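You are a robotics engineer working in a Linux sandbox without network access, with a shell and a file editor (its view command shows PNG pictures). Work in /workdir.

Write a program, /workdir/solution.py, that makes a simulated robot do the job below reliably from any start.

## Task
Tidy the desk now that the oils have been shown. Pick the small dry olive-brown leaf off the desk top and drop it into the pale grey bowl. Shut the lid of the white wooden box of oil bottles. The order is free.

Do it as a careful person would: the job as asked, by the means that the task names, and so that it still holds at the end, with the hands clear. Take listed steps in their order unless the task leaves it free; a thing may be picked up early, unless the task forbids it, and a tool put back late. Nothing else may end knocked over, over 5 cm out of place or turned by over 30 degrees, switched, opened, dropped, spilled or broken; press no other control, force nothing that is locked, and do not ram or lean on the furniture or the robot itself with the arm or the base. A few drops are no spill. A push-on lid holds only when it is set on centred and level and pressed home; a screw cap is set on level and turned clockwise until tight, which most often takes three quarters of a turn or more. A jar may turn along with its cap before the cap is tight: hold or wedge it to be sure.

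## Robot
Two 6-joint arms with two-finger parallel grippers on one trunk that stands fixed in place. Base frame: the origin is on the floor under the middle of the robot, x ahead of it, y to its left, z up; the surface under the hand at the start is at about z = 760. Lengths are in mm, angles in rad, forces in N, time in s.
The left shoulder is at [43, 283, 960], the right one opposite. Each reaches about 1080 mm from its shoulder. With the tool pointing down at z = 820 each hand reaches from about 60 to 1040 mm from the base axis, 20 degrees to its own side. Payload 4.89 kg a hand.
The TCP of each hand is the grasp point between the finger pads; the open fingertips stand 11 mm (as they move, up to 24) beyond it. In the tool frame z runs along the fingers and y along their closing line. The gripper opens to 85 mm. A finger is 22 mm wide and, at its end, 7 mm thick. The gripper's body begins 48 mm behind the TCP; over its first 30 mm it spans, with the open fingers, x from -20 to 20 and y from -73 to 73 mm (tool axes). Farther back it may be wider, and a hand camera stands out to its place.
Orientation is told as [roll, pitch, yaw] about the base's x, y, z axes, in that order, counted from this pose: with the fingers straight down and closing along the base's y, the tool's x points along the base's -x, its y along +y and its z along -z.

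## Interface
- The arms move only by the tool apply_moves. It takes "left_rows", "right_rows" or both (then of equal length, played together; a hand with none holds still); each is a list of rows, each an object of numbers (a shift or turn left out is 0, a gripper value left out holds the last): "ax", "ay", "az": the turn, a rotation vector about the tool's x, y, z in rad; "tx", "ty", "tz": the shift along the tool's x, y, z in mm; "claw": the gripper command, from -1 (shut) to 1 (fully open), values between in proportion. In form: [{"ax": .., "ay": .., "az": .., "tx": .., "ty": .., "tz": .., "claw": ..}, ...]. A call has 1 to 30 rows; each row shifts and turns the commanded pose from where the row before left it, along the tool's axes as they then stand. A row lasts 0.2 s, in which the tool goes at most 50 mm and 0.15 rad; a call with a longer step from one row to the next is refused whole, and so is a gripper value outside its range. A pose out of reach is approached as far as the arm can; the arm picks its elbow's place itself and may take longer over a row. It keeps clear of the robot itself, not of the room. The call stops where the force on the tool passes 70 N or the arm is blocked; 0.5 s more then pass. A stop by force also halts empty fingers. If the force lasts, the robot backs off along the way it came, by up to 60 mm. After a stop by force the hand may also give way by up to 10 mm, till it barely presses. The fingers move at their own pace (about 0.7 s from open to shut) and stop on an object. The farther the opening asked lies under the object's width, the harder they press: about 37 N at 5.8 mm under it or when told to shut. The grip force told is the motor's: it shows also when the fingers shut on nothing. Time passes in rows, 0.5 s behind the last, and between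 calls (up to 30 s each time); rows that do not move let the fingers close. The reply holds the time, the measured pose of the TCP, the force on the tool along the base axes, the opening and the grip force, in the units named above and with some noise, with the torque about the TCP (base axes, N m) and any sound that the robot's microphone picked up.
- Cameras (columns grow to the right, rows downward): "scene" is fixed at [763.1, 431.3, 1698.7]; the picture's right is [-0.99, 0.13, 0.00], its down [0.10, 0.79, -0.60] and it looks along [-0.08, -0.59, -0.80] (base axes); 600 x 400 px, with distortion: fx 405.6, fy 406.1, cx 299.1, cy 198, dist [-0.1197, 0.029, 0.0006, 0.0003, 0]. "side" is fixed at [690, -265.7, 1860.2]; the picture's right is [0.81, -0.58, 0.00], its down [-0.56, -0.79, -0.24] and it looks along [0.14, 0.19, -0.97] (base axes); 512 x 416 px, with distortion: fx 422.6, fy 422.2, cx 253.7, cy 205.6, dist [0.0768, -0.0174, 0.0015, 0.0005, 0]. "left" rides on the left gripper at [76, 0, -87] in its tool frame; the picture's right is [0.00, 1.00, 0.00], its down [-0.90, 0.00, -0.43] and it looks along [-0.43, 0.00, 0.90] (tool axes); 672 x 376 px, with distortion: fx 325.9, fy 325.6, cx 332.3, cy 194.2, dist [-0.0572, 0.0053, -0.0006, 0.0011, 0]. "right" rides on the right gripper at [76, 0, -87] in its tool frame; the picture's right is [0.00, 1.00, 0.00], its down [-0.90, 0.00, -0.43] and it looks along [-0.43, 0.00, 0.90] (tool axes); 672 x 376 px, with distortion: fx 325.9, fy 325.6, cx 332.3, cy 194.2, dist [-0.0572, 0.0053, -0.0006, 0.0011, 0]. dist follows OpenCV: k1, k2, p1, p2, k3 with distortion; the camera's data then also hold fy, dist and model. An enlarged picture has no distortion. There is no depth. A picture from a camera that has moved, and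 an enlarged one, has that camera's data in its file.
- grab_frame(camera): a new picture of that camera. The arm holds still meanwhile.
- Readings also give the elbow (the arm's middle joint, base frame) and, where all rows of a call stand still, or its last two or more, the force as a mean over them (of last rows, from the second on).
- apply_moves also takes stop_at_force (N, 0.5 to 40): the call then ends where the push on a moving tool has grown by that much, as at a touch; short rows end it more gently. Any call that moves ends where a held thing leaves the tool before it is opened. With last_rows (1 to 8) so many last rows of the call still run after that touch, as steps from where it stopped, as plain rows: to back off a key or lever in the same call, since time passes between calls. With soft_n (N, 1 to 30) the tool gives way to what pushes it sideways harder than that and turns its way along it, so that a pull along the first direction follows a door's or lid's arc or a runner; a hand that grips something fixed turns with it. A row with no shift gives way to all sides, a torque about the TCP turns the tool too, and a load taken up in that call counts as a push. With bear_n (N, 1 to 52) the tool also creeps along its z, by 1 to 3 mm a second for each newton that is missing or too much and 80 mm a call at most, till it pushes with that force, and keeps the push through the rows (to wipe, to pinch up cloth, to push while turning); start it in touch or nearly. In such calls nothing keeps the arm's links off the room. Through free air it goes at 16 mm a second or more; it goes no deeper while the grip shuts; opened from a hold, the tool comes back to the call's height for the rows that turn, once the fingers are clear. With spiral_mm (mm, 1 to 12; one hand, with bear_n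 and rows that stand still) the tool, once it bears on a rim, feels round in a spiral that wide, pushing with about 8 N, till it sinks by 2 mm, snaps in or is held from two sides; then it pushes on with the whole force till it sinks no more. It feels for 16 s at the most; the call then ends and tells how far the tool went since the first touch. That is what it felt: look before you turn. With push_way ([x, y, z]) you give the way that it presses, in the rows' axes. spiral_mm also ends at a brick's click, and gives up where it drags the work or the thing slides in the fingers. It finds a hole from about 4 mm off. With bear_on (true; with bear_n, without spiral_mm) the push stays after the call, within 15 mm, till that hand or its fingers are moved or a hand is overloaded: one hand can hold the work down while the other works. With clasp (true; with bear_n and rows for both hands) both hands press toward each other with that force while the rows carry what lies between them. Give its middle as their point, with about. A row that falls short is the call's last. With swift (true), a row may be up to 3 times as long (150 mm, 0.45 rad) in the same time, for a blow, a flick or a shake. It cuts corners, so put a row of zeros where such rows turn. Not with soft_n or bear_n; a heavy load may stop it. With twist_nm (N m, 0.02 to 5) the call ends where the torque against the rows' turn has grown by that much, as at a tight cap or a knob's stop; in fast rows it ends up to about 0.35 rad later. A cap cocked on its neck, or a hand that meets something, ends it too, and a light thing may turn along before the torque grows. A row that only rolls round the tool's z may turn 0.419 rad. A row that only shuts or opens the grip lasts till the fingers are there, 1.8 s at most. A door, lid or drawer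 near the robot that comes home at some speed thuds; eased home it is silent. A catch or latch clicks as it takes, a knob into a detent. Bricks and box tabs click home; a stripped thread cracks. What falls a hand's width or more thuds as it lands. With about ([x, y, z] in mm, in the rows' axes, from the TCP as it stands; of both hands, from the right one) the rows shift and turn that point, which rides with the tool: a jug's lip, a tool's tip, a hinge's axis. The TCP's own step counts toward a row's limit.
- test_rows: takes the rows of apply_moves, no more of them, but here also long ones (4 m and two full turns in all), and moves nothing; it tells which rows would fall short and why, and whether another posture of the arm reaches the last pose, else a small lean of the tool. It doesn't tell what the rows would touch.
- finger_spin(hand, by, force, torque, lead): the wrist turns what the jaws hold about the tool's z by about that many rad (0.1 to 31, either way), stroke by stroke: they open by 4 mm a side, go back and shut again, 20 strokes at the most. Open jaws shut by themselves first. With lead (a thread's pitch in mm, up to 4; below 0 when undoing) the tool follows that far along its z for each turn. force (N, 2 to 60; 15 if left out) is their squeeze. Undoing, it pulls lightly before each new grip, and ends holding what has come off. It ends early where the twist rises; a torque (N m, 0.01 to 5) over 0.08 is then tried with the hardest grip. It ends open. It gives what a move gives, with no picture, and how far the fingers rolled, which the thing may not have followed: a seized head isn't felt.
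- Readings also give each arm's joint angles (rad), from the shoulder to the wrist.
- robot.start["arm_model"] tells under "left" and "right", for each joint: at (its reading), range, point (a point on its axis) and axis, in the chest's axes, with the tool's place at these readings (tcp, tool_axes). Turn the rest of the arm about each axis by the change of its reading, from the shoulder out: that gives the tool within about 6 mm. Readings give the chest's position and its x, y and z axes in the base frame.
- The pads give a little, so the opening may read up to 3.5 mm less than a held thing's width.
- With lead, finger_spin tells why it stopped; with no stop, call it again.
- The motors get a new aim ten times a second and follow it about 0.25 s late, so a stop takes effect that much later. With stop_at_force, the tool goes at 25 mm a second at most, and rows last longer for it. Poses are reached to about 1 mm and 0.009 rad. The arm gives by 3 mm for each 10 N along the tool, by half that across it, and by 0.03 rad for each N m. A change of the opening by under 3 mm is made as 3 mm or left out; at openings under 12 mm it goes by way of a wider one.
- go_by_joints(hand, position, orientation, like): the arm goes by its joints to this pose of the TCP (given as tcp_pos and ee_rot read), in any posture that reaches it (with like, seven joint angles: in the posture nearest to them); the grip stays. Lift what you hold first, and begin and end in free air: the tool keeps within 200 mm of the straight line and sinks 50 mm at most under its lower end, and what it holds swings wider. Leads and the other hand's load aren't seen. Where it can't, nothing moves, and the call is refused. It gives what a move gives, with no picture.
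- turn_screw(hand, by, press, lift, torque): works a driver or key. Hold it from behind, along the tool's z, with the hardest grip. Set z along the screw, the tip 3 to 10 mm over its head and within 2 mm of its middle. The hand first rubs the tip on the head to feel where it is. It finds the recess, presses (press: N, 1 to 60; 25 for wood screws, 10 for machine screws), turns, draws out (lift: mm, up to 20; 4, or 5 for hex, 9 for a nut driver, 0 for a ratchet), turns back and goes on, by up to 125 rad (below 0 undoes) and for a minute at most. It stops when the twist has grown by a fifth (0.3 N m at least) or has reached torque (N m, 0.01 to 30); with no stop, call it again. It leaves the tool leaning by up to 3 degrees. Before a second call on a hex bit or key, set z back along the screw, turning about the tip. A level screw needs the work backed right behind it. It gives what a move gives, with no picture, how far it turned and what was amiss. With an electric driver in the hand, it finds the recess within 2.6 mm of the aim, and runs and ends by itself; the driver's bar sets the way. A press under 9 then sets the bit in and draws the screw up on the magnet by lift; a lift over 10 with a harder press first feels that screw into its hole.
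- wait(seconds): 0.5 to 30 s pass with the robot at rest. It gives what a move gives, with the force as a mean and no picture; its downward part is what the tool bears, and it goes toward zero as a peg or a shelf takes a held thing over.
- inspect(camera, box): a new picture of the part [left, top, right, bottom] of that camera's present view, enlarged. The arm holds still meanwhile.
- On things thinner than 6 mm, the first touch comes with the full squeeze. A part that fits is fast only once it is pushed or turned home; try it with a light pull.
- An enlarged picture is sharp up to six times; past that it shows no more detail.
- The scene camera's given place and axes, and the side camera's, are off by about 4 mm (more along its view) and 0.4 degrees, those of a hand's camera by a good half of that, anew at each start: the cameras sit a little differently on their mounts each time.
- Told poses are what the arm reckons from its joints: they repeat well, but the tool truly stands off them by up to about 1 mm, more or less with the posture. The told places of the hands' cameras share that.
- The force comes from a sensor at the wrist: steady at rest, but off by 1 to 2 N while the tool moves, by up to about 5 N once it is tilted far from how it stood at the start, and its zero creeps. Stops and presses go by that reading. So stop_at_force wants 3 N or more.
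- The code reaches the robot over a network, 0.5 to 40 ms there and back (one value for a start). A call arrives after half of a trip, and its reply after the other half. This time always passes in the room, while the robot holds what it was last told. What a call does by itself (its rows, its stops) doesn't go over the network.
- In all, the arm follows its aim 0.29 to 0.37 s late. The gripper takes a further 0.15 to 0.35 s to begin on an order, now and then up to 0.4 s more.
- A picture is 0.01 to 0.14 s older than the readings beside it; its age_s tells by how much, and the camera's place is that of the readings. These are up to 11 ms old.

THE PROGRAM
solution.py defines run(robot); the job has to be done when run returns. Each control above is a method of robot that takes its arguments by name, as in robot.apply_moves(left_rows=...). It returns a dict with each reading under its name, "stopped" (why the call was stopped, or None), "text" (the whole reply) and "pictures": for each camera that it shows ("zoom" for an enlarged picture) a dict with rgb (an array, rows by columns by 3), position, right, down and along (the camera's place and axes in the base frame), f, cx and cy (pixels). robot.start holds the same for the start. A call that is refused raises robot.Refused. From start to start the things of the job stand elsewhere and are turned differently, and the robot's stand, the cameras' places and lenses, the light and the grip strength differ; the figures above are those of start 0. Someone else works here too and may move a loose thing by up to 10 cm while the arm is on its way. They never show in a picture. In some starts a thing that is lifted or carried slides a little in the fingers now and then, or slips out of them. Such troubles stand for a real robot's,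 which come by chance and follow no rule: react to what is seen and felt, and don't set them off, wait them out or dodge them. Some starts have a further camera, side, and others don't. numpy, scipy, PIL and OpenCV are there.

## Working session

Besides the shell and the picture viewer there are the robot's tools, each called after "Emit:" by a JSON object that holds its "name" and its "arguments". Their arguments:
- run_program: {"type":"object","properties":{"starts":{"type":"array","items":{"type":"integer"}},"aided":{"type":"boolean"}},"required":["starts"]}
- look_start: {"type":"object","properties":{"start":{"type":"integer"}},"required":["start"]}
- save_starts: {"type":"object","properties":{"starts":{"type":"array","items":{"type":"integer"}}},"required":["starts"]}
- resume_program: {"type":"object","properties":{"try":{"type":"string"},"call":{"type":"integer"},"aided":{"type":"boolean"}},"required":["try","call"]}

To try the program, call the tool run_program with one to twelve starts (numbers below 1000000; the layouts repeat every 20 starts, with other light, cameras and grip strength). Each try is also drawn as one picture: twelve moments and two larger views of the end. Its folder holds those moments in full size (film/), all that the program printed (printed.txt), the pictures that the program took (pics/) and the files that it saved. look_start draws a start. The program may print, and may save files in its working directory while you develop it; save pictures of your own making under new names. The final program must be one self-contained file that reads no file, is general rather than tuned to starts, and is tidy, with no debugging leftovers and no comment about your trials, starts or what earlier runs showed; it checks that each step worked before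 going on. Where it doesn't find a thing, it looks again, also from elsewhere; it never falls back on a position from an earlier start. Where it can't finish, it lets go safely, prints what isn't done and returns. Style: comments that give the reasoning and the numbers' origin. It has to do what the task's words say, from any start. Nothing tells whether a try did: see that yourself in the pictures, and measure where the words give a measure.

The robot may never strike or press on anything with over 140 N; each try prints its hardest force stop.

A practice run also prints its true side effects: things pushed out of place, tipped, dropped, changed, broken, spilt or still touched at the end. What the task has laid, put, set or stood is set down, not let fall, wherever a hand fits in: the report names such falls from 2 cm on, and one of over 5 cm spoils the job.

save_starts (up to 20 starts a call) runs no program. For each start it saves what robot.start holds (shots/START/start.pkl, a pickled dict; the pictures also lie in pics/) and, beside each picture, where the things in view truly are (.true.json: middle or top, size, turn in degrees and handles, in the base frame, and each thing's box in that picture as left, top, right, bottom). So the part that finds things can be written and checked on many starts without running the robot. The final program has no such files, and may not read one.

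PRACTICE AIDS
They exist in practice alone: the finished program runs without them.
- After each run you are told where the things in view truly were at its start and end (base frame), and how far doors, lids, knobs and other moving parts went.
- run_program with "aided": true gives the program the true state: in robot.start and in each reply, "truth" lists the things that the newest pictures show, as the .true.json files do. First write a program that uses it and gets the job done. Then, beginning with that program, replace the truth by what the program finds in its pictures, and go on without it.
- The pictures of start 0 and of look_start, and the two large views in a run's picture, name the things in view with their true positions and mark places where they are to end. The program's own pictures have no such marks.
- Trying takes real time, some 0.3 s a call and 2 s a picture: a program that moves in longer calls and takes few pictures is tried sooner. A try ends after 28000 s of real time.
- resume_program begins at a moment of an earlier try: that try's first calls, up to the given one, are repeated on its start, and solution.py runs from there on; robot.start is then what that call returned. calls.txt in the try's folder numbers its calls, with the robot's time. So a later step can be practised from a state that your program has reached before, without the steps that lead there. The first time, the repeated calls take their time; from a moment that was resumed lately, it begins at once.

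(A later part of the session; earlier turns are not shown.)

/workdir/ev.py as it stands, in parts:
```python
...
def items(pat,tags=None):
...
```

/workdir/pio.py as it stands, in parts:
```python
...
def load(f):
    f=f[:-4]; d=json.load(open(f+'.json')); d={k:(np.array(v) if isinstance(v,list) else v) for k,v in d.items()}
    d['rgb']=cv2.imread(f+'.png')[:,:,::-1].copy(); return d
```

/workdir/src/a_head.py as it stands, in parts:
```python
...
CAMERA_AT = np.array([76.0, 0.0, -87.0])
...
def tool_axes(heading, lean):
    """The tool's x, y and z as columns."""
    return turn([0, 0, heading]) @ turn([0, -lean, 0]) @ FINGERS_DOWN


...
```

```bash
cd /workdir && cat src/b_see.py
```

```text
# ------------------------------------------------------------------------------ seeing

CAPS_SURE = 0.8     # of cap_grid: all nine caps in view give 0.83 to 0.97, six of them 0.7


def blur(image, sigma):
    return cv2.GaussianBlur(np.asarray(image, np.float32), (0, 0), sigma)


def disc(radius, size):
    offsets = np.arange(-size, size + 1)
    return (np.hypot(*np.meshgrid(offsets, offsets)) <= radius).astype(np.float32)


def correlate(image, kernel):
    return cv2.filter2D(np.asarray(image, np.float32), -1, kernel.astype(np.float32),
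                        borderType=cv2.BORDER_CONSTANT)


def saturation(rgb):
    return 1 - rgb.min(axis=-1) / np.maximum(rgb.max(axis=-1), 1)


def is_pale(rgb):
    """White or grey: under a warm lamp that has a saturation up to 0.3, the desk about 0.75."""
    return (saturation(rgb) < 0.36) & (rgb.max(axis=-1) > 55)


def is_woody(rgb):
    """Orange to olive: the bare desk, and the leaf on it."""
    return (saturation(rgb) > 0.42) & (rgb[..., 0] > rgb[..., 1]) & (rgb[..., 1] > rgb[..., 2] + 6)


def peaks(score, spacing, count):
    """Rows and columns of the highest local maxima, best first."""
    rows, columns = np.nonzero((score == ndimage.maximum_filter(score, spacing)) & (score > 0))
    best = np.argsort(-score[rows, columns])[:count]
    return list(zip(rows[best], columns[best]))


class View:
    """A picture with its camera. The hand's own camera is told where the fingers are."""

    def __init__(self, picture, pose=None, opening=0.0):
        self.camera = picture
        self.position = np.asarray(picture["position"], float)
        self.axes = np.column_stack([picture[name] for name in ("right", "down", "along")])
        self.rgb = picture["rgb"].astype(np.float32)
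        self.clear = np.ones(self.rgb.shape[:2], np.uint8)
        if pose is not None:
            tool = tool_axes(pose.heading, pose.lean)
            for block in hand_blocks(opening)[:8]:      # the rest is behind the camera
                local = (pose.tcp + corners(block) @ tool.T - self.position) @ self.axes
                outline = local[:, :2] / local[:, 2:] * picture["f"] + [picture["cx"], picture["cy"]]
                cv2.fillConvexPoly(self.clear, cv2.convexHull(outline.astype(np.int32)), 0)
            self.clear = cv2.erode(self.clear, np.ones((13, 13)))   # 2 mm of mounting error

    @cached_property
    def slopes(self):
        """Where blue gets brighter, by column and row; any clear edge has a length near 1."""
        by_row, by_column = np.gradient(blur(np.log(self.rgb[..., 2] + 15), 1.0))
        return np.dstack([by_column, by_row]) / (np.hypot(by_row, by_column) + 0.06)[..., None]

    def pixels(self, points):
        """Columns and rows of points (OpenCV's lens model); -1 for those far out of view."""
        local = (points - self.position) @ self.axes
        depth = np.maximum(local[..., 2], 1)
        x, y = local[..., 0] / depth, local[..., 1] / depth
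        k1, k2, p1, p2, k3 = self.camera.get("dist", np.zeros(5))
        r2 = x * x + y * y
        radial = 1 + r2 * (k1 + r2 * (k2 + r2 * k3))
        column = self.camera["cx"] + self.camera["f"] * (x * radial + 2 * p1 * x * y + p2 * (r2 + 2 * x * x))
        row = self.camera["cy"] + self.camera["f"] * (y * radial + 2 * p2 * x * y + p1 * (r2 + 2 * y * y))
        return np.where(r2[..., None] < 2.2, np.stack([column, row], -1), -1).astype(np.float32)

    def sample(self, image, points):
        """The image's values at a 2-D array of points, and which of them can be seen."""
        pixels = self.pixels(points)
        values = cv2.remap(image, pixels, None, cv2.INTER_LINEAR, borderMode=cv2.BORDER_REPLICATE)
        return values, cv2.remap(self.clear, pixels, None, cv2.INTER_NEAREST) > 0

    def from_above(self, z, scale, around=None, half=520.0):
        """The picture redrawn as a map of the level plane z, scale mm a pixel.

        Returns its colours, which pixels were seen and each pixel's place. By default the
        map is centred where the camera looks.
        """
        if around is None:
            around = self.position + self.axes[:, 2] * (z - self.position[2]) / self.axes[2, 2]
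        offsets = np.arange(-half, half, scale)
        x, y = np.meshgrid(around[0] + offsets, around[1] + offsets)
        places = np.stack([x, y, np.full_like(x, z)], axis=-1)
        return (*self.sample(self.rgb, places), places)


def see_leaves(view, around=None, half=520.0):
    """Leaf-like spots on the desk, the likeliest first.

    The leaf is about as bright as the wood's shadows and knots, but its hue (0 for red, 1
    for yellow) lies 0.1 to 0.2 above the wood's, which shadows hardly change.
    """
    rgb, seen, places = view.from_above(DESK_Z + LEAF_THICK, 1.0, around, half)
    rgb = blur(rgb, 1.0)
    red, green, blue = np.moveaxis(rgb, -1, 0)
    wood = is_woody(rgb) & seen

    def excess(feature):
        """Over the mean of the wood nearby."""
        return (feature - blur(feature * wood, 20) / (blur(wood, 20) + 1e-3)) * wood

    # The lamp's glint is yellowish too, but unlike the leaf it adds much blue.
    glint = np.maximum(excess(np.log(blue + 10)) - 0.15, 0)
    olive = blur(excess((green - blue) / np.maximum(red - blue, 10)) - 0.25 * glint, 1.0)
    found = []
    for row, column in peaks(np.where(olive > 0.05, blur(olive, 3), 0), 25, 40):
        window = np.s_[max(row - 32, 0):row + 33, max(column - 32, 0):column + 33]
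        contrast = olive[row, column]
        labels, _ = ndimage.label(olive[window] > 0.45 * contrast)
        spot = labels == labels[row - window[0].start, column - window[1].start]
        if not 120 < spot.sum() < 480:              # an almond of 24 x 15 covers 250 mm^2
            continue
        points = places[window][spot]
        spread, directions = np.linalg.eigh(np.cov(points[:, :2].T))
        width, length = 4 * np.sqrt(spread)         # an ellipse's diameters
        distance = ndimage.distance_transform_edt(~spot)
        ring = (distance > 4) & (distance < 14) & seen[window]
        bare = ring & wood[window] & (np.abs(olive[window]) < 0.4 * contrast)
        if (17 < length < 34 and 9 < width < 22 and contrast < 0.33
                and seen[window][distance < 3].all() and bare.sum() > 0.6 * max(ring.sum(), 500)
                and red[window][spot].mean() < 0.97 * red[window][bare].mean()):
            score = min(contrast, 0.15) * (bare.sum() / ring.sum()) ** 2
            if score > 0.065:                       # the leaf has 0.08 to 0.15, stains 0.06 at most
                found.append(Leaf(at_height(points.mean(axis=0), DESK_Z),
                                  np.arctan2(directions[1, 1], directions[0, 1]), score))
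    return sorted(found, key=lambda leaf: -leaf.score)


def bowl_match(view):
    """The best match of a pale disc with the rim's radius: its score (0 to 1) and centre."""
    scale = 2.0
    rgb, seen, places = view.from_above(RIM_Z, scale)
    radius = BOWL_RADIUS / scale
    size = int(radius) + 4
    # In blue the bowl is three times as bright as the desk. All clear edges count alike,
    # so the score is the share of the rim along which it gets brighter inward.
    by_row, by_column = np.gradient(blur(np.log(rgb[..., 2] + 15), 1.0))
    usable = cv2.erode(seen.astype(np.uint8), np.ones((5, 5)))
    weight = usable / (np.hypot(by_row, by_column) + 0.03)
    x, y = np.meshgrid(np.arange(-size, size + 1), np.arange(-size, size + 1))
    rim = np.exp(-0.5 * (np.hypot(x, y) - radius) ** 2)
    rim /= rim.sum()
    inward = -(correlate(by_column * weight, rim * x) + correlate(by_row * weight, rim * y)) / radius
    inside = disc(radius - 3, size)
    pale = correlate(is_pale(rgb) & seen, inside) / (correlate(seen, inside) + 1)
    score = inward / np.maximum(correlate(usable, rim), 0.5) * (pale > 0.8)
    best = np.unravel_index(score.argmax(), score.shape)
    return score[best], places[best]


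def see_bowl(view):
    """The middle of the bowl's rim, or None."""
    score, centre = bowl_match(view)
    return centre if score > 0.64 else None


def see_over_bowl(view, bowl):
    """Is it grey all round the spot where the bowl's floor should be?"""
    rgb, seen, _ = view.from_above(DESK_Z + BOWL_FLOOR, 1.0, bowl, BOWL_FOOT)
    return seen.any() and is_pale(rgb[seen]).mean() > 0.75


def see_leaf_in_bowl(view, bowl):
    """Is there a leaf-sized patch of colour on the bowl's grey inside?"""
    rgb, seen, places = view.from_above(DESK_Z + BOWL_FLOOR, 1.0, bowl, 130)
    share = (view.position[2] - RIM_Z) / (view.position[2] - DESK_Z - BOWL_FLOOR)
    at_rim = view.position + share * (places - view.position)   # where each ray passes the rim
    inside = seen & (np.linalg.norm(at_rim - bowl, axis=-1) < BOWL_RADIUS - 6)
    if not inside.any():
        return False
    colour = saturation(blur(rgb, 1.0))
    labels, _ = ndimage.label(inside & (colour > np.median(colour[inside]) + 0.22))
    return any(60 < area < 700 for area in np.bincount(labels.ravel())[1:])


def box_edges(box, eye):
    """Points on those edges of body and lid that face the eye, and the edges' directions."""
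    hinge, body, lid = box_frames(box)
    parts = ((body, BODY_BOUNDS), (lid, LID_BOUNDS))
    points, directions = [], []
    for axes, bounds in parts:
        mouth = np.array([[BOX_WALL - BOX_WIDTH / 2, BOX_WALL, 0],
                          [BOX_WIDTH / 2 - BOX_WALL, BOX_DEPTH - BOX_WALL, 0]])
        for block in (bounds, mouth):
            for a, b in itertools.combinations(np.unique(corners(block.T), axis=0), 2):
                if np.count_nonzero(a != b) == 1:
                    shares = np.linspace(0.1, 0.9, int(np.abs(b - a).max() / 12) + 1)[:, None]
                    points.extend(hinge + (a + shares * (b - a)) @ axes.T)
                    directions.extend([axes @ np.sign(b - a)] * len(shares))
    points, directions = np.array(points), np.array(directions)
    shown = np.ones(len(points), bool)
    for axes, (low, high) in parts:     # slab test of the line of sight, on blocks 0.5 mm smaller
        start, ray = (points - hinge) @ axes, (eye - points) @ axes + 1e-9
        cuts = np.stack([(low + 0.5 - start) / ray, (high - 0.5 - start) / ray])
        shown &= np.maximum(cuts.min(axis=0).max(axis=1), 0) > cuts.max(axis=0).min(axis=1)
    if box.lid < deg(5):                # shut: the joint is a hairline, the mouth is hidden
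        shown &= np.abs(points[:, 2] - HINGE_Z) > 1
    return points[shown], directions[shown]


def edge_scores(view, box, moves):
    """How well the box's edges lie on the picture's, for each of these shifts.

    1 would mean a sharp edge all along the model; a true fit has 0.4 to 0.5.
    """
    points, directions = box_edges(box, view.position)
    along = view.pixels(points + directions) - view.pixels(points)
    along /= np.linalg.norm(along, axis=1, keepdims=True) + 1e-6
    slopes, seen = view.sample(view.slopes, points + moves[:, None])
    # Slopes across an edge count for it, slopes along it against: clutter cancels out.
    votes = (slopes ** 2).sum(axis=-1) - 2 * (slopes * along).sum(axis=-1) ** 2
    return (votes * seen).sum(axis=1) / np.maximum(seen.sum(axis=1), 0.7 * len(points))


def fit_box(views, guess, shifts, yaws, lids):
    """The (score, box) that suits all views best, among these changes of a guess."""
    moves = corners([shifts, shifts, (0,)])
    fits = []
    for yaw, lid in itertools.product(yaws, lids):
        box = Box(guess.centre, wrap(guess.yaw + yaw), guess.lid + lid)
        scores = np.mean([edge_scores(view, box, moves) for view in views], axis=0)
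        fits.append((scores.max(), box._replace(centre=box.centre + moves[scores.argmax()])))
    return max(fits, key=lambda fit: fit[0])


def cap_grid(view):
    """The best match of three rows of three bottle caps: its score, middle and direction.

    The caps are 21 mm across, stand 34 mm apart, and are pale among dark bottles.
    """
    scale = 2.0
    rgb, seen, places = view.from_above(HINGE_Z, scale)
    cap, surround = disc(8 / scale, 10), disc(18 / scale, 10) - disc(13 / scale, 10)
    contrast = correlate(np.log(rgb[..., 2] + 15), cap / cap.sum() - surround / surround.sum())
    whole = correlate((saturation(rgb) < 0.36) & seen, cap) > 0.8 * cap.sum()
    # Each cap counts once, however bright, and may stand 4 mm off its place.
    caps = blur(cv2.dilate(np.tanh(np.maximum(contrast, 0) * whole / 0.6), disc(4 / scale, 2).astype(np.uint8)), 1.0)
    matches = []
    for yaw in deg(np.arange(0, 90, 5)):
        grid = np.zeros((51, 51))
        for x, y, _ in np.rint(corners([(-34, 0, 34), (-34, 0, 34), (0,)]) @ turn(yaw * UP).T / scale).astype(int):
            grid[25 + y, 25 + x] = 1 / 9
        score = correlate(caps, grid)
        best = np.unravel_index(score.argmax(), score.shape)
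        matches.append((score[best], at_height(places[best], DESK_Z), yaw))
    return max(matches, key=lambda match: match[0])


def lid_is_plain(view, box):
    """Is the top of this shut box pale and even, apart from its faint lettering?"""
    hinge, _, lid = box_frames(box)
    along, front = np.meshgrid(np.arange(-48, 49, 2), np.arange(8, 113, 2))
    rgb, seen = view.sample(view.rgb, hinge + np.dstack([along, front, along * 0 + LID_THICK]) @ lid.T)
    if seen.mean() < 0.7:
        return False
    rgb = rgb[seen]
    return (is_pale(rgb) & (rgb[:, 1] > 0.7 * np.median(rgb[:, 1]))).mean() > 0.9


def lid_support(view, box):
    """How much of the open lid's outline is box-coloured rather than desk-coloured.

    In units of the lid's area, -1 to 1. The raw wood inside has a saturation under 0.5.
    """
    hinge, body, lid = box_frames(box)
    outline = np.zeros_like(view.clear)
    for axes, bounds, value in ((lid, LID_BOUNDS, 1), (body, BODY_BOUNDS, 0)):
        pixels = view.pixels(hinge + corners(bounds.T) @ axes.T)
        if (pixels == -1).all(axis=1).any():
            return 0.0
        cv2.fillConvexPoly(outline, cv2.convexHull(pixels.astype(np.int32)), value)
    votes = np.where(saturation(view.rgb[(outline & view.clear) > 0]) < 0.53, 1, -2).sum()
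    pixel = np.linalg.norm(hinge - view.position) / view.camera["f"]
    return np.clip(votes * pixel ** 2 / (BOX_WIDTH * BOX_DEPTH), -1, 1)


def see_open_box(views):
    """The open box, known by its caps, or None. Each of its sides is tried for the hinge."""
    score, centre, yaw = max(map(cap_grid, views), key=lambda match: match[0])
    if score < CAPS_SURE:
        return None
    fits = []
    for quarter in deg([0, 90, 180, 270]):
        _, box = fit_box(views, Box(centre, yaw + quarter, deg(87)), np.arange(-8, 9, 2),
                         deg([-3, 0, 3]), deg(np.arange(-24, 25, 4)))
        score, box = fit_box(views, box, np.arange(-2, 3), deg(np.arange(-2, 3)), deg(np.arange(-6, 7, 2)))
        fits.append((score, np.mean([lid_support(view, box) for view in views]), box))
    score, support, box = max(fits, key=lambda fit: fit[0] + 0.2 * fit[1])
    return box if score > 0.3 and support > 0.15 else None


def see_shut_box(view, box):
    """The box with its lid down, where it was or else within 10 cm of there; or None."""
    shut = box._replace(lid=0.0)
    for shifts, yaws in ((np.arange(-6, 7, 2), [0]), (np.arange(-104, 105, 2), np.arange(-30, 31, 3))):
        _, found = fit_box([view], shut, shifts, deg(yaws), [0])
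        score, found = fit_box([view], found, np.arange(-2, 3), deg(np.arange(-2, 3)), [0])
        if score > 0.3 and lid_is_plain(view, found):
            return found
    return None


def doubtful(points, views):
    """Which points may lie inside some thing: those seen, but never against bare wood."""
    seen_at_all, free = np.zeros(len(points), bool), np.zeros(len(points), bool)
    for view in views:
        rgb, seen = view.sample(view.rgb, points[None])
        seen_at_all |= seen[0]
        free |= seen[0] & is_woody(rgb[0])
    return seen_at_all & ~free
```

```bash
cd /workdir && cat src/c_arm.py
```

```text
# ----------------------------------------------------------------------------- the arm

class Reach:
    """The right arm's kinematics, from the model that the robot tells at the start."""

    MIN_BEND = 0.35     # at the elbow: leaves about 12 mm of reach for the model's 6 mm error

    def __init__(self, start):
        model = start["arm_model"]["right"]
        chest = np.array(start["chest position"], float)
        real = [i for i, axis in enumerate(model["axis"]) if np.any(axis)]
        self.home = np.array(model["at"])[real]
        self.limits = np.array(model["range"])[real]
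        self.points = np.array(model["point"])[real] + chest
        self.axes = np.array(model["axis"])[real]
        self.tcp = np.array(model["tcp"]) + chest
        self.tool = np.array(model["tool_axes"]).T

    def bearing(self, point):
        """The direction in which a point lies from the arm's base."""
        return np.arctan2(point[1] - self.points[0, 1], point[0] - self.points[0, 0])

    def _forward(self, joints):
        rotation, shift, points, axes = np.eye(3), np.zeros(3), [], []
        steps = turn(self.axes * (joints - self.home)[:, None])
        for point, axis, step in zip(self.points, self.axes, steps):
            points.append(rotation @ point + shift)
            axes.append(rotation @ axis)
            shift = shift + rotation @ (point - step @ point)
            rotation = rotation @ step
        return rotation @ self.tcp + shift, rotation @ self.tool, np.array(points), np.array(axes)

    def wrist(self, pose):
        """The places of the three wrist joints at this pose, or None if it is out of reach."""
        lever = 300.0   # weighs turns against shifts: about the hand's length
        goal = tool_axes(pose.heading, pose.lean)
        joints = self.home.copy()
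        for _ in range(40):
            tcp, tool, points, axes = self._forward(joints)
            error = np.r_[pose.tcp - tcp, lever * Rotation.from_matrix(goal @ tool.T).as_rotvec()]
            if np.linalg.norm(error) < 1:
                return points[3:] if joints[2] >= self.MIN_BEND else None
            jacobian = np.vstack([np.cross(axes, tcp - points).T, lever * axes.T])
            step = jacobian.T @ np.linalg.solve(jacobian @ jacobian.T + 100 * np.eye(6), error)
            joints = np.clip(joints + step * min(1, 0.3 / np.abs(step).max()), *self.limits.T)
        return None

    def allows(self, *poses):
        return all(self.wrist(pose) is not None for pose in poses)


class Hand:
    """Moves one hand through poses and keeps its latest readings."""

    def __init__(self, robot, side):
        self.robot, self.side, self.readings = robot, side, robot.start

    @property
    def opening(self):
        return self.readings[f"{self.side}_width"]

    @property
    def axes(self):
        return Rotation.from_euler("xyz", self.readings[f"{self.side}_ee_rot"]).as_matrix() @ FINGERS_DOWN

    @property
    def pose(self):
        _, closing, fingers = self.axes.T
        heading = np.arctan2(-closing[0], closing[1])
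        return Pose(np.array(self.readings[f"{self.side}_tcp_pos"], float), heading,
                    np.arctan2(fingers @ level(heading), -fingers[2]))

    def _play(self, rows, **options):
        self.readings = self.robot.apply_moves(**{f"{self.side}_rows": rows}, **options)
        return self.readings["stopped"]

    def move(self, *poses, step=35.0, touch=None):
        """Go through the poses, step mm a row. Returns why it stopped early, or None.

        With touch (N) the move is slow and ends where the hand meets that much force.
        Heading and lean change evenly, so the wrist never turns through its end stop.
        """
        here, axes, rows = self.pose, self.axes, []
        for goal in poses:
            shift = goal.tcp - here.tcp
            swing = np.array([goal.heading - here.heading, goal.lean - here.lean])
            # 0.12 rad a row stays under the limit of 0.15 with the readings' error added.
            count = int(max(np.linalg.norm(shift) / step, np.linalg.norm(swing) / 0.12)) + 1
            for done in np.arange(1, count + 1) / count:
                after = tool_axes(*([here.heading, here.lean] + done * swing))
                values = np.r_[axes.T @ shift / count, Rotation.from_matrix(axes.T @ after).as_rotvec()]
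                rows.append(dict(zip(("tx", "ty", "tz", "ax", "ay", "az"), map(float, values))))
                axes = after
            here = goal
        options = {"stop_at_force": touch} if touch else {}
        for first in range(0, len(rows), 30):
            stopped = self._play(rows[first:first + 30], **options)
            if stopped:
                return stopped
        return None

    def go(self, *poses, step=35.0, touch=None):
        """Like move, where nothing should be in the way: the last pose has to be reached."""
        stopped = self.move(*poses, step=step, touch=touch)
        if stopped:
            raise Setback(f"the hand was stopped: {stopped}")
        if np.linalg.norm(self.pose.tcp - poses[-1].tcp) > 8:
            raise Setback("the arm fell short of its pose")

    def open_to(self, opening):
        """Set the fingers' opening; 0 grips."""
        if opening == 0 or abs(opening - self.opening) > 3:     # smaller changes aren't made
            self._play([{"claw": 2 * opening / FULL_OPENING - 1}])

    def grip(self):
        """Shut the fingers. Is there something of the leaf's size between them?"""
        self.open_to(0)
        return self.opening > LEAF_THICK + 2
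```

```bash
cd /workdir && cat src/d_main.py
```

```text
# ----------------------------------------------------------------------------- the job

LOW_FLOOR = SHUT_Z + 19     # the hand travels above this: the shut box is the highest low thing
HIGH_FLOOR = HINGE_Z + BOX_DEPTH + 38                   # and above this near the open lid
PARKED = Pose(np.array([420.0, 330.0, 1170.0]), 0.0, 0.0)   # the left hand, by its own shoulder
# Spots to aim the camera at, and from how far round, to cover the desk within the arm's reach.
LOOKOUTS = (((850, -380), 0.0), ((780, -100), 0.0), ((880, 0), 0.4), ((950, -250), -0.5), ((650, -300), 0.0))

Grip = namedtuple("Grip", "pose opening")


class Job:
    """The two steps, and what is known of the desk so far."""

    def __init__(self, robot):
        self.robot = robot
        self.reach = Reach(robot.start)
        self.hand = Hand(robot, "right")
        self.box = self.bowl = None
        self.leaf_near = None       # where the leaf was last seen or held
        self.taken_from = None      # the pose in which the leaf now held was gripped
        self.failed_grips = []
        self.overview = []          # the latest pictures of the whole desk

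    # ------------------------------------------------------------------------- looking

    def roomy(self, pose):
        """Is the pose in reach, with the wrist clear of the tall things?

        Plants, fish bowl and lamp stand behind the box, up to its hinge's line. The wrist's
        joints, 55 mm in radius, keep 25 mm from that line.
        """
        wrist = self.reach.wrist(pose)
        if wrist is None or self.box is None:
            return wrist is not None
        hinge, body, _ = box_frames(self.box)
        return ((wrist - hinge) @ body[:, 1]).min() > 80

    def view_pose(self, target, distance, floor, swing, high):
        """The most upright pose that shows the target, high rad above the picture's middle.

        The fingers fill the picture below its middle. swing: how far round to the right the
        camera goes. A target too far off for that is looked at from farther away.
        """
        heading = self.reach.bearing(target) + swing
        for extra, lean in itertools.product((0, 80, 160), deg(np.arange(0, 51, 5))):
            slant = lean + CAMERA_SLANT - high
            camera = target - (distance + extra) * (np.sin(slant) * level(heading) - np.cos(slant) * UP)
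            pose = Pose(camera - tool_axes(heading, lean) @ CAMERA_AT, heading, lean)
            pose = raised(pose, floor, self.hand.opening)
            if self.roomy(pose):
                return pose
        return None

    def look(self):
        picture = self.robot.grab_frame(camera="right")["pictures"]["right"]
        return View(picture, self.hand.pose, self.hand.opening)

    def looks_at(self, target, distance, floor, swings, high=deg(8)):
        """Views of a point from one side after another, for as long as the caller asks."""
        for swing in swings:
            pose = self.view_pose(target, distance, floor, swing, high)
            if pose is not None:
                self.hand.go(pose)
                yield self.look()

    def fixed_views(self):
        for camera in ("scene", "side"):
            if camera in self.robot.start["pictures"]:
                yield View(self.robot.grab_frame(camera=camera)["pictures"][camera])

    def survey(self):
        """Views of the whole desk: the hand camera's from high up, then the fixed cameras'."""
        self.overview = []
        lookouts = (self.looks_at(at_height(spot, DESK_Z), 520, HIGH_FLOOR + 20, [swing], high=0.0)
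                    for spot, swing in LOOKOUTS)
        for view in itertools.chain(itertools.chain.from_iterable(lookouts), self.fixed_views()):
            self.overview.append(view)
            yield view

    def rise(self, floor):
        """Draw the fingers straight back until the whole hand is above the floor."""
        missing = floor - lowest(self.hand.pose, self.hand.opening)
        if missing > 2:
            self.hand.go(drawn_back(self.hand.pose, missing), step=15)

    def attempts(self, count, step, floor):
        """Try a step up to count times, drawing back after each setback. Did it work?"""
        for attempt in range(count):
            try:
                if attempt:
                    self.rise(floor)
                step(attempt)
                return True
            except (Setback, self.robot.Refused) as why:
                print(f"{step.__name__}, attempt {attempt + 1}: {why}")
        return False

    # ------------------------------------------------------------------------- the lid

    def box_places(self):
        """Rough places of the open box, from more and more views."""
        if self.box is not None:
            yield self.box.centre
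        for view in itertools.chain(self.fixed_views(), self.survey()):
            score, centre, _ = cap_grid(view)
            if score > CAPS_SURE:
                yield centre

    def box_views(self, centre, swings):
        # From the front right the lid hides no caps, and the arm stays away from the plant.
        return self.looks_at(at_height(centre, SHUT_Z), 360, HIGH_FLOOR, swings, high=deg(14))

    def measure_box(self):
        """Fit the box to two close views: in one alone, the lid's angle is ambiguous."""
        for centre in itertools.islice(self.box_places(), 4):
            views = list(self.box_views(centre, (0.7, 0.3)))
            box = see_open_box(views) if views else None
            if box is None and views and self.box is not None:
                shut = see_shut_box(views[-1], self.box)
                if shut is not None:    # it looks shut but didn't feel so: go over it again
                    box = shut._replace(lid=self.box.lid)
            if box is not None:
                self.box = box
                return
        if self.box is None:
            raise Setback("the open box is nowhere to be seen")

    def lid_path(self):
        """Poses above and behind the lid, and the arc on which the fingertips bring it down."""
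        heading = self.reach.bearing(self.box.centre)

        def beside_lid(angle, out, lean):
            """Fingertips near the lid's free edge, where it takes least force; out: from its mouth."""
            hinge, _, lid = box_frames(self.box._replace(lid=angle))
            tips = hinge + lid @ [-15, BOX_DEPTH - 17, out]
            return Pose(tips - TIP * tool_axes(heading, lean)[:, 2], heading, lean)

        # From 30 degrees on, the hand's body passes over the lid's edge rather than into it.
        for lean in deg(np.arange(30, 61, 5)):
            behind = beside_lid(self.box.lid, LID_THICK + 42, lean)
            # 14 mm off the top, the fingers' sides just touch it; the last pose lies 2 mm in it.
            arc = [beside_lid(angle, LID_THICK + 14, lean) for angle in np.linspace(self.box.lid, 0, 9)]
            path = [raised(behind, HIGH_FLOOR - 10, 0), behind, *arc, beside_lid(0, LID_THICK - 2, lean)]
            if self.reach.allows(*path):
                return path
        raise Setback("the lid is out of reach")

    def shut_lid(self, attempt):
        self.measure_box()
        above, behind, *arc = self.lid_path()
        self.hand.go(above)
        self.hand.go(behind, step=10, touch=5)
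        # The lid yields to under 5 N, so the first firm touch is on the shut box.
        self.hand.move(*arc, step=10, touch=5 + 3 * attempt)
        felt_at = lowest(self.hand.pose, 0)
        self.hand.go(raised(self.hand.pose, felt_at + 50, 0), step=15)
        if abs(felt_at - SHUT_Z) > 4:
            raise Setback(f"the fingers stopped {felt_at - SHUT_Z:.0f} mm above the shut lid's height")
        for view in self.box_views(self.box.centre, (0.3, 0.7)):
            shut = see_shut_box(view, self.box)
            if shut is not None:
                self.box = shut
                return
        raise Setback("the lid doesn't look shut")

    # ------------------------------------------------------------------------ the leaf

    def track_bowl(self, view):
        """Take the bowl's place from this view. Was it in there?"""
        bowl = see_bowl(view)
        if bowl is not None:
            self.bowl = bowl
        return bowl is not None

    def bowl_views(self):
        return self.looks_at(self.bowl, 230, LOW_FLOOR + 15, (0.0, 0.7, -0.7), high=deg(8))

    def find_bowl(self):
        """Look where it last was, then all over the desk."""
        nearby = self.bowl_views() if self.bowl is not None else ()
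        if not any(map(self.track_bowl, itertools.chain(nearby, self.survey()))):
            self.bowl = None
            raise Setback("the bowl is nowhere to be seen")

    def leaf_is_in_bowl(self):
        for _ in range(2):
            bowl_seen = False
            for view in self.bowl_views():
                if self.track_bowl(view):
                    bowl_seen = True
                    if see_leaf_in_bowl(view, self.bowl):
                        return True
            if bowl_seen:
                break
            self.find_bowl()
        return False

    def leaf_close_up(self, spot):
        """The leaf and the view that shows it, if it lies within 150 mm of this spot."""
        for view in self.looks_at(at_height(spot, DESK_Z), 260, LOW_FLOOR + 10, (0.0, 0.8, -0.8)):
            self.track_bowl(view)
            leaves = see_leaves(view, spot, 180)
            if leaves:
                self.leaf_near = leaves[0].centre
                return leaves[0], view
        return None

    def search_leaf(self):
        """Survey the desk, and look closely at each leaf-like spot in reach."""
        tried = []
        for view in self.survey():
            self.track_bowl(view)
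            for leaf in see_leaves(view)[:2]:
                if all(apart(leaf.centre, spot) > 40 for spot in tried):
                    tried.append(leaf.centre)
                    found = self.leaf_close_up(leaf.centre)
                    if found:
                        return found
        raise Setback("the leaf is nowhere to be seen")

    def clearance(self, pose, opening):
        """The least gap between the hand and the bowl or the box, on the way in to this pose."""
        points = np.vstack([hand_points(drawn_back(pose, height), opening) for height in (0, 40, 80)])
        points = points[points[:, 2] < HINGE_Z + BOX_DEPTH]
        gap = gap_to_bowl(points, self.bowl).min()
        return gap if self.box is None else min(gap, gap_to_box(points, self.box).min())

    def plan_grip(self, leaf, view):
        """The best way to pinch the leaf: upright and across its width, if there is room."""
        options = []
        for swing, lean in itertools.product(range(-180, 180, 15), range(-35, 41, 5)):
            pose = tip_pose(leaf.centre, wrap(leaf.yaw + deg(swing)), deg(lean))
            twist = abs(wrap(pose.heading - self.reach.bearing(leaf.centre)))
            if twist > deg(125):    # leaves the last joint well inside its range
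                continue
            # Up to 30 degrees askew the pads turn the leaf straight; its tips are a worse hold.
            askew = abs((swing + 90) % 180 - 90)
            cost = np.interp(askew, (0, 15, 30, 45, 90), (0, 3, 12, 30, 30)) + 0.5 * abs(lean) + 3 * twist
            cost += 20 * sum(apart(pose.tcp, old.tcp) < 25 and abs(wrap(pose.heading - old.heading)) < 0.4
                             for old in self.failed_grips)
            # 11 mm to spare at each pad, for the camera's error and the leaf's curl.
            opening = 22 + np.hypot(LEAF_LENGTH * np.sin(deg(askew)), LEAF_WIDTH * np.cos(deg(askew)))
            options.append((cost, Grip(pose, opening)))
        best_cost, best = np.inf, None
        for cost, grip in sorted(options, key=lambda option: option[0]):
            if cost >= best_cost:
                break
            gap = self.clearance(*grip)
            if gap < 6 or not all(self.roomy(drawn_back(grip.pose, height)) for height in (0, LOW_FLOOR - DESK_Z)):
                continue
            # Other things, such as the keyboard, are known only as what hides the wood.
            points = hand_points(*grip)
            lowness = np.exp((DESK_Z - points[:, 2]) / 30)
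            cost += 2 * max(20 - gap, 0) + 150 * np.average(doubtful(points, [view, *self.overview]), weights=lowness)
            if cost < best_cost:
                best_cost, best = cost, grip
        if best is None:
            raise Setback("the hand can't get at the leaf where it lies")
        return best

    def pick(self, leaf, view):
        """Pinch the leaf off the desk, looking twice more on the way down."""
        pose, opening = self.plan_grip(leaf, view)
        self.hand.open_to(opening)
        self.hand.go(drawn_back(pose, LOW_FLOOR - DESK_Z))
        for height in (25, None):
            view = self.look()
            self.track_bowl(view)
            leaves = see_leaves(view, leaf.centre, 150)
            if not leaves:
                raise Setback("the leaf is no longer in view")
            self.leaf_near = leaves[0].centre
            if apart(leaves[0].centre, leaf.centre) > 15 or self.clearance(pose, opening) < 3:
                raise Setback("the leaf or the bowl has been moved")
            leaf = leaves[0]
            pose = tip_pose(leaf.centre, pose.heading, pose.lean)
            if height:
                self.failed_grips.append(pose)      # until it has worked
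                self.hand.go(drawn_back(pose, height), step=10, touch=4)
        # The leaf is 3 mm thick, so the tips have to rest on the desk: feel for it, straight down.
        self.hand.go(raised(pose, DESK_Z + 8, opening), step=5, touch=4)
        self.hand.move(pose._replace(tcp=pose.tcp - 6 * UP), step=2, touch=3)
        if lowest(self.hand.pose, opening) > DESK_Z + LEAF_THICK:
            raise Setback("the fingers met something above the desk")
        if not self.hand.grip():
            self.hand.open_to(opening)
            raise Setback("the fingers shut on nothing")
        self.failed_grips.pop()
        self.taken_from = self.hand.pose
        self.hand.go(raised(self.hand.pose, DESK_Z + 8, opening), step=5)
        self.rise(LOW_FLOOR)

    def drop_pose(self):
        """The leaf 15 mm over the middle of the bowl's floor, the hand as upright as it gets."""
        spot = at_height(self.bowl, DESK_Z + BOWL_FLOOR + 15)
        for swing, lean in itertools.product((0.0, 0.4), deg(np.arange(0, 41, 5))):
            pose = tip_pose(spot, self.reach.bearing(spot) + swing, lean)
            if self.roomy(pose) and self.roomy(raised(pose, LOW_FLOOR, 0)) and self.clearance(pose, 30) > 5:
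                return pose
        raise Setback("the bowl is out of reach")

    def drop(self):
        """Carry the leaf over the bowl, make sure of the bowl, go down into it and let go."""
        for _ in range(4):
            pose = self.drop_pose()
            self.hand.go(raised(pose, LOW_FLOOR, 0), step=25)
            aimed_at = self.bowl
            if not self.track_bowl(self.look()):
                self.find_bowl()
            if apart(self.bowl, aimed_at) < 15:
                break
        else:
            raise Setback("the bowl isn't under the hand")
        pose = self.drop_pose()
        self.hand.go(raised(pose, RIM_Z + 10, 0), pose, step=10, touch=4)
        if not self.hand.grip():
            raise Setback("the leaf has slipped out")
        if not see_over_bowl(self.look(), self.bowl):
            raise Setback("the bowl has been moved")
        self.hand.open_to(self.hand.opening + 14)
        self.taken_from = None
        self.hand.go(raised(self.hand.pose, LOW_FLOOR, 0), step=15)

    def tidy_leaf(self, attempt):
        """Go on from whatever the last attempt left: the leaf held, on the desk or in the bowl."""
        if not self.hand.grip():
            if self.taken_from is not None:     # it slipped out somewhere under the hand
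                self.taken_from, self.leaf_near = None, self.hand.pose.tcp
            found = self.leaf_close_up(self.leaf_near) if self.leaf_near is not None else None
            if not found and self.bowl is not None and self.leaf_is_in_bowl():
                return
            leaf, view = found or self.search_leaf()
            if self.bowl is None:
                self.find_bowl()
            self.pick(leaf, view)
        self.drop()
        self.leaf_near = self.bowl
        self.hand.open_to(0)
        if not self.leaf_is_in_bowl():
            raise Setback("the leaf isn't to be seen in the bowl")

    def stand_clear(self, attempt):
        """Lay the leaf back if it is still held, and lift the hand away."""
        self.rise(LOW_FLOOR)
        if self.taken_from is not None and self.hand.grip():
            self.hand.go(drawn_back(self.taken_from, LOW_FLOOR - DESK_Z), step=25)
            self.hand.move(self.taken_from, step=5, touch=3)
            self.hand.open_to(self.hand.opening + 14)
            self.taken_from = None
        self.rise(LOW_FLOOR + 50)


def run(robot):
    job = Job(robot)
    Hand(robot, "left").move(PARKED)
    job.hand.open_to(0)
    # The lid comes first: shut, it is no longer in the way of the hand.
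    lid_done = job.attempts(4, job.shut_lid, HIGH_FLOOR)
    leaf_done = job.attempts(12, job.tidy_leaf, LOW_FLOOR)
    job.attempts(2, job.stand_clear, LOW_FLOOR)
    print("The lid is shut." if lid_done else "NOT DONE: the lid of the oil box isn't shut.")
    print("The leaf lies in the bowl." if leaf_done else "NOT DONE: the leaf isn't in the bowl.")
```

```bash
cd /workdir && cat src/z_dev.py; cat ev.py; cat t1.py; ls; ls runs
```

```text
import json, inspect as _insp
_log=[]; _T={}
_look=Job.look
def _l(self):
    r=self.robot.grab_frame(camera='right')
    for t in list(r.get('truth',[])): _T[t['name']]=t
    tag=next((f.function for f in _insp.stack()[1:] if f.function not in('looks_at','<genexpr>','<listcomp>')),'?')
    p=self.hand.pose
    _log.append(dict(tag=tag,width=self.hand.opening,tcp=list(p.tcp),heading=p.heading,lean=p.lean,**{k:_T.get(k) for k in('dry leaf','slop bowl','oil box lid')}))
    json.dump(_log,open('log.json','w'))
    return View(r['pictures']['right'],p,self.hand.opening)
Job.look=_l
_pg=Job.plan_grip
def _p(self,leaf,view):
    g=_pg(self,leaf,view); print('grip at',leaf.centre[:2].round(),'hd %.0f lean %.0f askew %.0f gap %.0f'%(np.degrees(g.pose.heading),np.degrees(g.pose.lean),np.degrees(wrap(2*(g.pose.heading-leaf.yaw)))/2,self.clearance(*g))); return g
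Job.plan_grip=_p
_lp=Job.lid_path
def _q(self):
    s=''
    if 'oil box lid' in _T:
        l=_T['oil box lid']; h,_,_=box_frames(self.box); s='err %s lid %.0f'%((h-l['pivot'])[:2].round(),np.degrees(self.box.lid)-l['now'])
    print('box yaw %.0f lid %.0f'%(np.degrees(self.box.yaw),np.degrees(self.box.lid)),s); return _lp(self)
Job.lid_path=_q
_at=Job.attempts
_go=Hand.go
def _g(self,*a,**k):
    try: _go(self,*a,**k)
    except Setback:
        print('   at',self.pose.tcp.round(),'t',self.readings['time_s'],'w',self.opening); raise
Hand.go=_g
_run=run
def run(robot):
    for t in robot.start.get('truth',[]): _T[t['name']]=t
    _run(robot)
import sys,glob,json,time
src=''.join(open('/workdir/src/'+f).read() for f in('a_head.py','b_see.py','c_arm.py','d_main.py')); exec(src)
from pio import load; from tools_truth import truth,start
def tbox(l):
    yaw=np.arctan2(-l['axis'][1],-l['axis'][0]); return Box(at_height(np.array(l['pivot'])+60*level(yaw-np.pi/2),760),yaw,deg(l['now']))
def items(pat,tags=None):
    for run in sorted(glob.glob('runs/'+pat)):
        try: L=json.load(open(run+'/log.json'))
        except Exception: continue
        F=[f for f in sorted(glob.glob(run+'/pics/*.png')) if '/000_' not in f]
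        for l,f in zip(L,F):
            if tags and l['tag'] not in tags: continue
            v=View(load(f),Pose(np.array(l['tcp']),l['heading'],l['lean']),l['width']) if f.endswith('right.png') else View(load(f))
            yield f[5:].replace('/pics','')[:-4]+' '+l['tag'],v,l
def starts(cams=('scene','side','right')):
    for i in range(20):
        s=start(i); T=truth(i)
        for c in cams:
            p=s['pictures'][c]
            yield f'{i} {c}',(View(p,Pose(np.array(s['right_tcp_pos']),0,0),85) if c=='right' else View(p)),T
def vis(v,P): return bool(v.sample(v.rgb,np.array(P,float).reshape(1,-1,3))[1].all())
def drawbox(v,b,im,col=(0,255,0)):
    for q in v.pixels(box_edges(b,v.position)[0]): cv2.circle(im,(int(q[0]),int(q[1])),1,col,-1)
from ev import *
import itertools
from collections import defaultdict
S=defaultdict(list);F=defaultdict(list);B=defaultdict(list);M=defaultdict(list)
for name,v,T in itertools.chain(items('008*'),starts()):
    tag=name.split()[-1]
    c=np.array(T['dry leaf']['centre']); Ls=see_leaves(v)
    hit=False
    for l in Ls:
        if apart(l.centre,c)<25: S[tag].append(round(float(l.score),2)); hit=True
        else: F[tag].append((round(float(l.score),2),name[4:15],tuple(l.centre[:2].astype(int).tolist())))
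    if not hit and vis(v,c) and c[2]<765: M[tag].append(name)
    s,b=bowl_match(v)
    if tag in('over','in','done','bowl','hover','low'): B[tag].append('%.2f/%d'%(s,apart(b,T['slop bowl']['centre'])))
for k in set(S)|set(F)|set(M): print(k,'true',sorted(S[k]),'\n   false',sorted(F[k])[::-1],'\n   missed',M[k])
for k in B: print(k,B[k])
body.py
carve.py
ev.py
feat.py
green.npy
lib.py
mk.sh
mont.py
o.txt
ov.py
pics
pio.py
runs
shots
solution.py
src
start0
t1.py
t2.py
t3.py
t4.py
t5.py
t6.py
t7.py
tools_truth.py
v
002_start0
003_start0
004_start0
005_start2
006_start2
007_start7
008_start21
008_start27
008_start34
008_start37
009_start0
009_start20
009_start40
010_start41
010_start42
010_start43
011_start21
011_start27
011_start37
011_start50
011_start53
011_start55
012_start20
012_start40
013_start20
013_start40
```

```bash
cd /workdir && cat t7.py; cat t4.py; cat t6.py; cat mont.py; cat tools_truth.py; cat pio.py; python3 -c "
import json
L=json.load(open('runs/011_start27/log.json'))
print(len(L)); print(json.dumps(L[-1],indent=0)[:1800])
"; ls runs/011_start27 runs/011_start27/pics | head -30; nproc
```

```text
from ev import *
from PIL import Image
ims=[]
for run in('011_start27','011_start37'):
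    n=0
    for k,(name,v,T) in enumerate(items(run)):
        d=T['dry leaf']
        if d['tilt']<45 or k>28: continue
        c=np.array(d['centre'])
        if not vis(v,c): continue
        rgb,seen,pl=v.from_above(763,0.5,c,50)
        im=cv2.resize(rgb*seen[...,None],(200,200)).astype(np.uint8); cv2.putText(im,name[-22:],(2,12),0,0.35,(0,255,255)); ims.append(im)
while len(ims)%8: ims.append(ims[0]*0)
Image.fromarray(np.vstack([np.hstack(ims[i:i+8]) for i in range(0,len(ims),8)])).save('v/m.png')
from ev import *
class R: pass
for i in range(20):
    r=R(); r.start=start(i); T=truth(i); J=Job(r); J.hand.readings=dict(r.start,right_width=0)
    box=tbox(T['oil box lid']); out=[]
    out.append([None if p is None else int(np.degrees(p.lean)) for p in [J.view_pose(at_height(box.centre,SHUT_Z),360,HIGH_FLOOR,s,deg(14)) for s in(.7,.3)]])
    J.box=box
    out.append([None if p is None else int(np.degrees(p.lean)) for p in [J.view_pose(at_height(box.centre,SHUT_Z),360,HIGH_FLOOR,s,deg(14)) for s in(.7,.3)]])
    P=J.lid_path(); out.append(('lid',int(np.degrees(P[0].lean)),round(gap_to_box(hand_points(P[1],0),box).min())))
    J.box=box._replace(lid=0.)
    out.append([None if p is None else int(np.degrees(p.lean)) for p in [J.view_pose(at_height(s,DESK_Z),520,1000,w,0) for s,w in LOOKOUTS]])
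    J.bowl=at_height(T['slop bowl']['centre'],RIM_Z); leaf=Leaf(at_height(T['dry leaf']['centre'],760),deg(T['dry leaf']['yaw']),1)
    t=time.time()
    try:
        g=J.plan_grip(leaf,View(r.start['pictures']['scene'])); out.append(('grip',int(np.degrees(g.pose.heading)),int(round(np.degrees(g.pose.lean))),'askew',round(np.degrees(wrap(2*(g.pose.heading-leaf.yaw)))/2),round(J.clearance(*g)),'%.1fs'%(time.time()-t)))
    except Setback as e: out.append(str(e))
    try: d=J.drop_pose(); out.append(('drop',round(np.degrees(d.lean)),round(J.clearance(d,30))))
    except Setback as e: out.append(str(e))
    print(i,*out)
from ev import *
class R: pass
rng=np.random.default_rng(0); n=0; bad=0; badd=0; Ts=[]
for rep in range(6):
  for i in range(20):
    r=R(); r.start=start(i); T=truth(i); J=Job(r); J.hand.readings=dict(r.start,right_width=0)
    J.box=tbox(T['oil box lid'])._replace(lid=0.)
    bowl=at_height(T['slop bowl']['centre'],RIM_Z); c=at_height(T['dry leaf']['centre'],760)
    mode=rep%3; d=level(rng.uniform(0,7))
    if mode==0: c=c+d*rng.uniform(50,100)
    elif mode==1: bowl=bowl+d*rng.uniform(50,100)
    else: c=at_height(bowl,760)+d*rng.uniform(55,110)
    if mode<2 and apart(c,bowl)<95: continue
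    gb=gap_to_box(c[None],J.box)[0]
    if gb<20: continue
    J.bowl=bowl; leaf=Leaf(c,rng.uniform(0,7),1); n+=1; t=time.time()
    import types
    v=View(r.start['pictures']['scene']); v.clear[:]=0
    try: g=J.plan_grip(leaf,v)
    except Setback: bad+=1; print('no grip',i,mode,c[:2].round(),'r',round(apart(c,bowl)),'dir',round(np.degrees(np.arctan2(*(c-bowl)[1::-1]))),'box',round(gb),'reach',round(apart(c,[43,-283])))
    Ts.append(time.time()-t)
    try: J.drop_pose()
    except Setback: badd+=1; print('no drop',i,bowl)
print(n,bad,badd,max(Ts))
import sys,glob,cv2,numpy as np
def mont(files,out,cols=3,w=672,h=378):
    ims=[]
    for f in files:
        im=cv2.imread(f); s=min(w/im.shape[1],h/im.shape[0]); im=cv2.resize(im,None,fx=s,fy=s,interpolation=cv2.INTER_AREA if s<1 else cv2.INTER_CUBIC)
        c=np.zeros((h,w,3),np.uint8); c[:im.shape[0],:im.shape[1]]=im[:h,:w]
        cv2.putText(c,'/'.join(f.split('/')[-3:]).replace('/pics','')[:-4],(3,14),0,0.5,(255,255,0),1); ims.append(c)
    while len(ims)%cols: ims.append(np.zeros_like(ims[0]))
    cv2.imwrite(out,np.vstack([np.hstack(ims[k:k+cols]) for k in range(0,len(ims),cols)]))
if __name__=='__main__':
    cols=int(sys.argv[1]); w=int(sys.argv[2]); mont(sys.argv[3:],'v/m.png',cols,w,w*9//16)
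import pickle, json, glob
def truth(i):
    T={}
    for f in glob.glob(f'shots/{i}/pics/*.true.json'):
        for t in json.load(open(f))['things']:
            if t['name']=='bottle cap': T.setdefault('caps',{})[tuple(t['centre'])]=t
            else: T[t['name']]=t
    return T
def start(i): return pickle.load(open(f'shots/{i}/start.pkl','rb'))
import json,cv2,numpy as np
def load(f):
    f=f[:-4]; d=json.load(open(f+'.json')); d={k:(np.array(v) if isinstance(v,list) else v) for k,v in d.items()}
    d['rgb']=cv2.imread(f+'.png')[:,:,::-1].copy(); return d
128
{
"tag": "survey",
"width": 0.0,
"tcp": [
506.0,
-329.8,
1143.0
],
"heading": 0.19699599999733336,
"lean": 0.0020000079999839995,
"dry leaf": {
"name": "dry leaf",
"centre": [
600.0,
2.0,
766.0
],
"size": [
24.0,
12.0,
3.0
],
"yaw": 22.0,
"tilt": 90,
"foot_top_z": [
760.0,
772.0
]
},
"slop bowl": {
"name": "slop bowl",
"centre": [
669.0,
-124.0,
794.0
],
"size": [
150.0,
148.0,
68.0
],
"yaw": 88.0,
"tilt": 0,
"foot_top_z": [
760.0,
828.0
]
},
"oil box lid": {
"name": "oil box lid",
"centre": [
794.0,
106.0,
838.0
],
"handles": [
[
777.0,
49.0,
834.0
]
],
"moves": "turns",
"axis": [
-0.96,
0.29,
0.0
],
"pivot": [
812.0,
164.0,
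822.0
],
"now": -0.0,
"shut_open": [
0.0,
108.0
]
}
}
runs/011_start27:
calls.txt
film
film.png
log.json
pics
printed.txt
solution.py

runs/011_start27/pics:
000_left.json
000_left.png
000_right.json
000_right.png
000_scene.json
000_scene.png
000_side.json
000_side.png
003_scene.json
003_scene.png
005_right.json
005_right.png
007_right.json
007_right.png
016_right.json
016_right.png
020_right.json
020_right.png
022_right.json
022_right.png
2
```

View /workdir/start0/pics/000_scene.png

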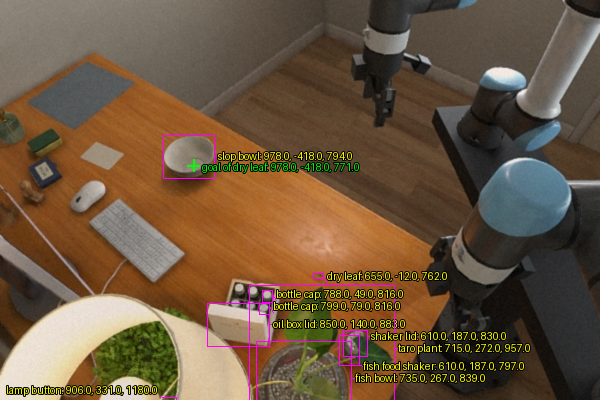

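```bash
cd /workdir && python3 - <<'E'
import re
s=open('ev.py').read()
s=s.replace("""        F=[f for f in sorted(glob.glob(run+'/pics/*.png')) if '/000_' not in f]
""","""        F=[f for f in sorted(glob.glob(run+'/pics/*.png')) if '/000_' not in f]
        if not run.startswith('runs/008'): F=[f for f in F if f.endswith('right.png')]
""")
open('ev.py','w').write(s)
E
python3 - <<'E'
import sys; sys.path.insert(0,'/workdir')
from ev import *
for run in sorted(glob.glob('runs/0[01][018]*')):
    it=list(items(run[5:]))
    if not it: continue
    bad=0
    for name,v,l in it:
        cam=np.array(l['tcp'])+tool_axes(l['heading'],l['lean'])@CAMERA_AT
        if np.linalg.norm(cam-v.position)>8: bad+=1
    print(run,len(it),'misaligned',bad,'tilts',sorted({l['dry leaf']['tilt'] for _,_,l in it if l['dry leaf']}))
E
python3 t7.py
```

```text
runs/008_start21 18 misaligned 0 tilts [0]
runs/008_start27 12 misaligned 0 tilts [0]
runs/008_start34 12 misaligned 0 tilts [0]
runs/008_start37 18 misaligned 0 tilts [0]
runs/010_start41 12 misaligned 0 tilts [0, 15]
runs/010_start42 11 misaligned 0 tilts [0, 20]
runs/010_start43 11 misaligned 0 tilts [0]
runs/011_start21 14 misaligned 0 tilts [0]
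runs/011_start27 128 misaligned 0 tilts [0, 90]
runs/011_start37 122 misaligned 0 tilts [0, 90]
runs/011_start50 19 misaligned 0 tilts [0, 5]
runs/011_start53 10 misaligned 0 tilts [0, 1]
runs/011_start55 22 misaligned 0 tilts [0, 28]
```

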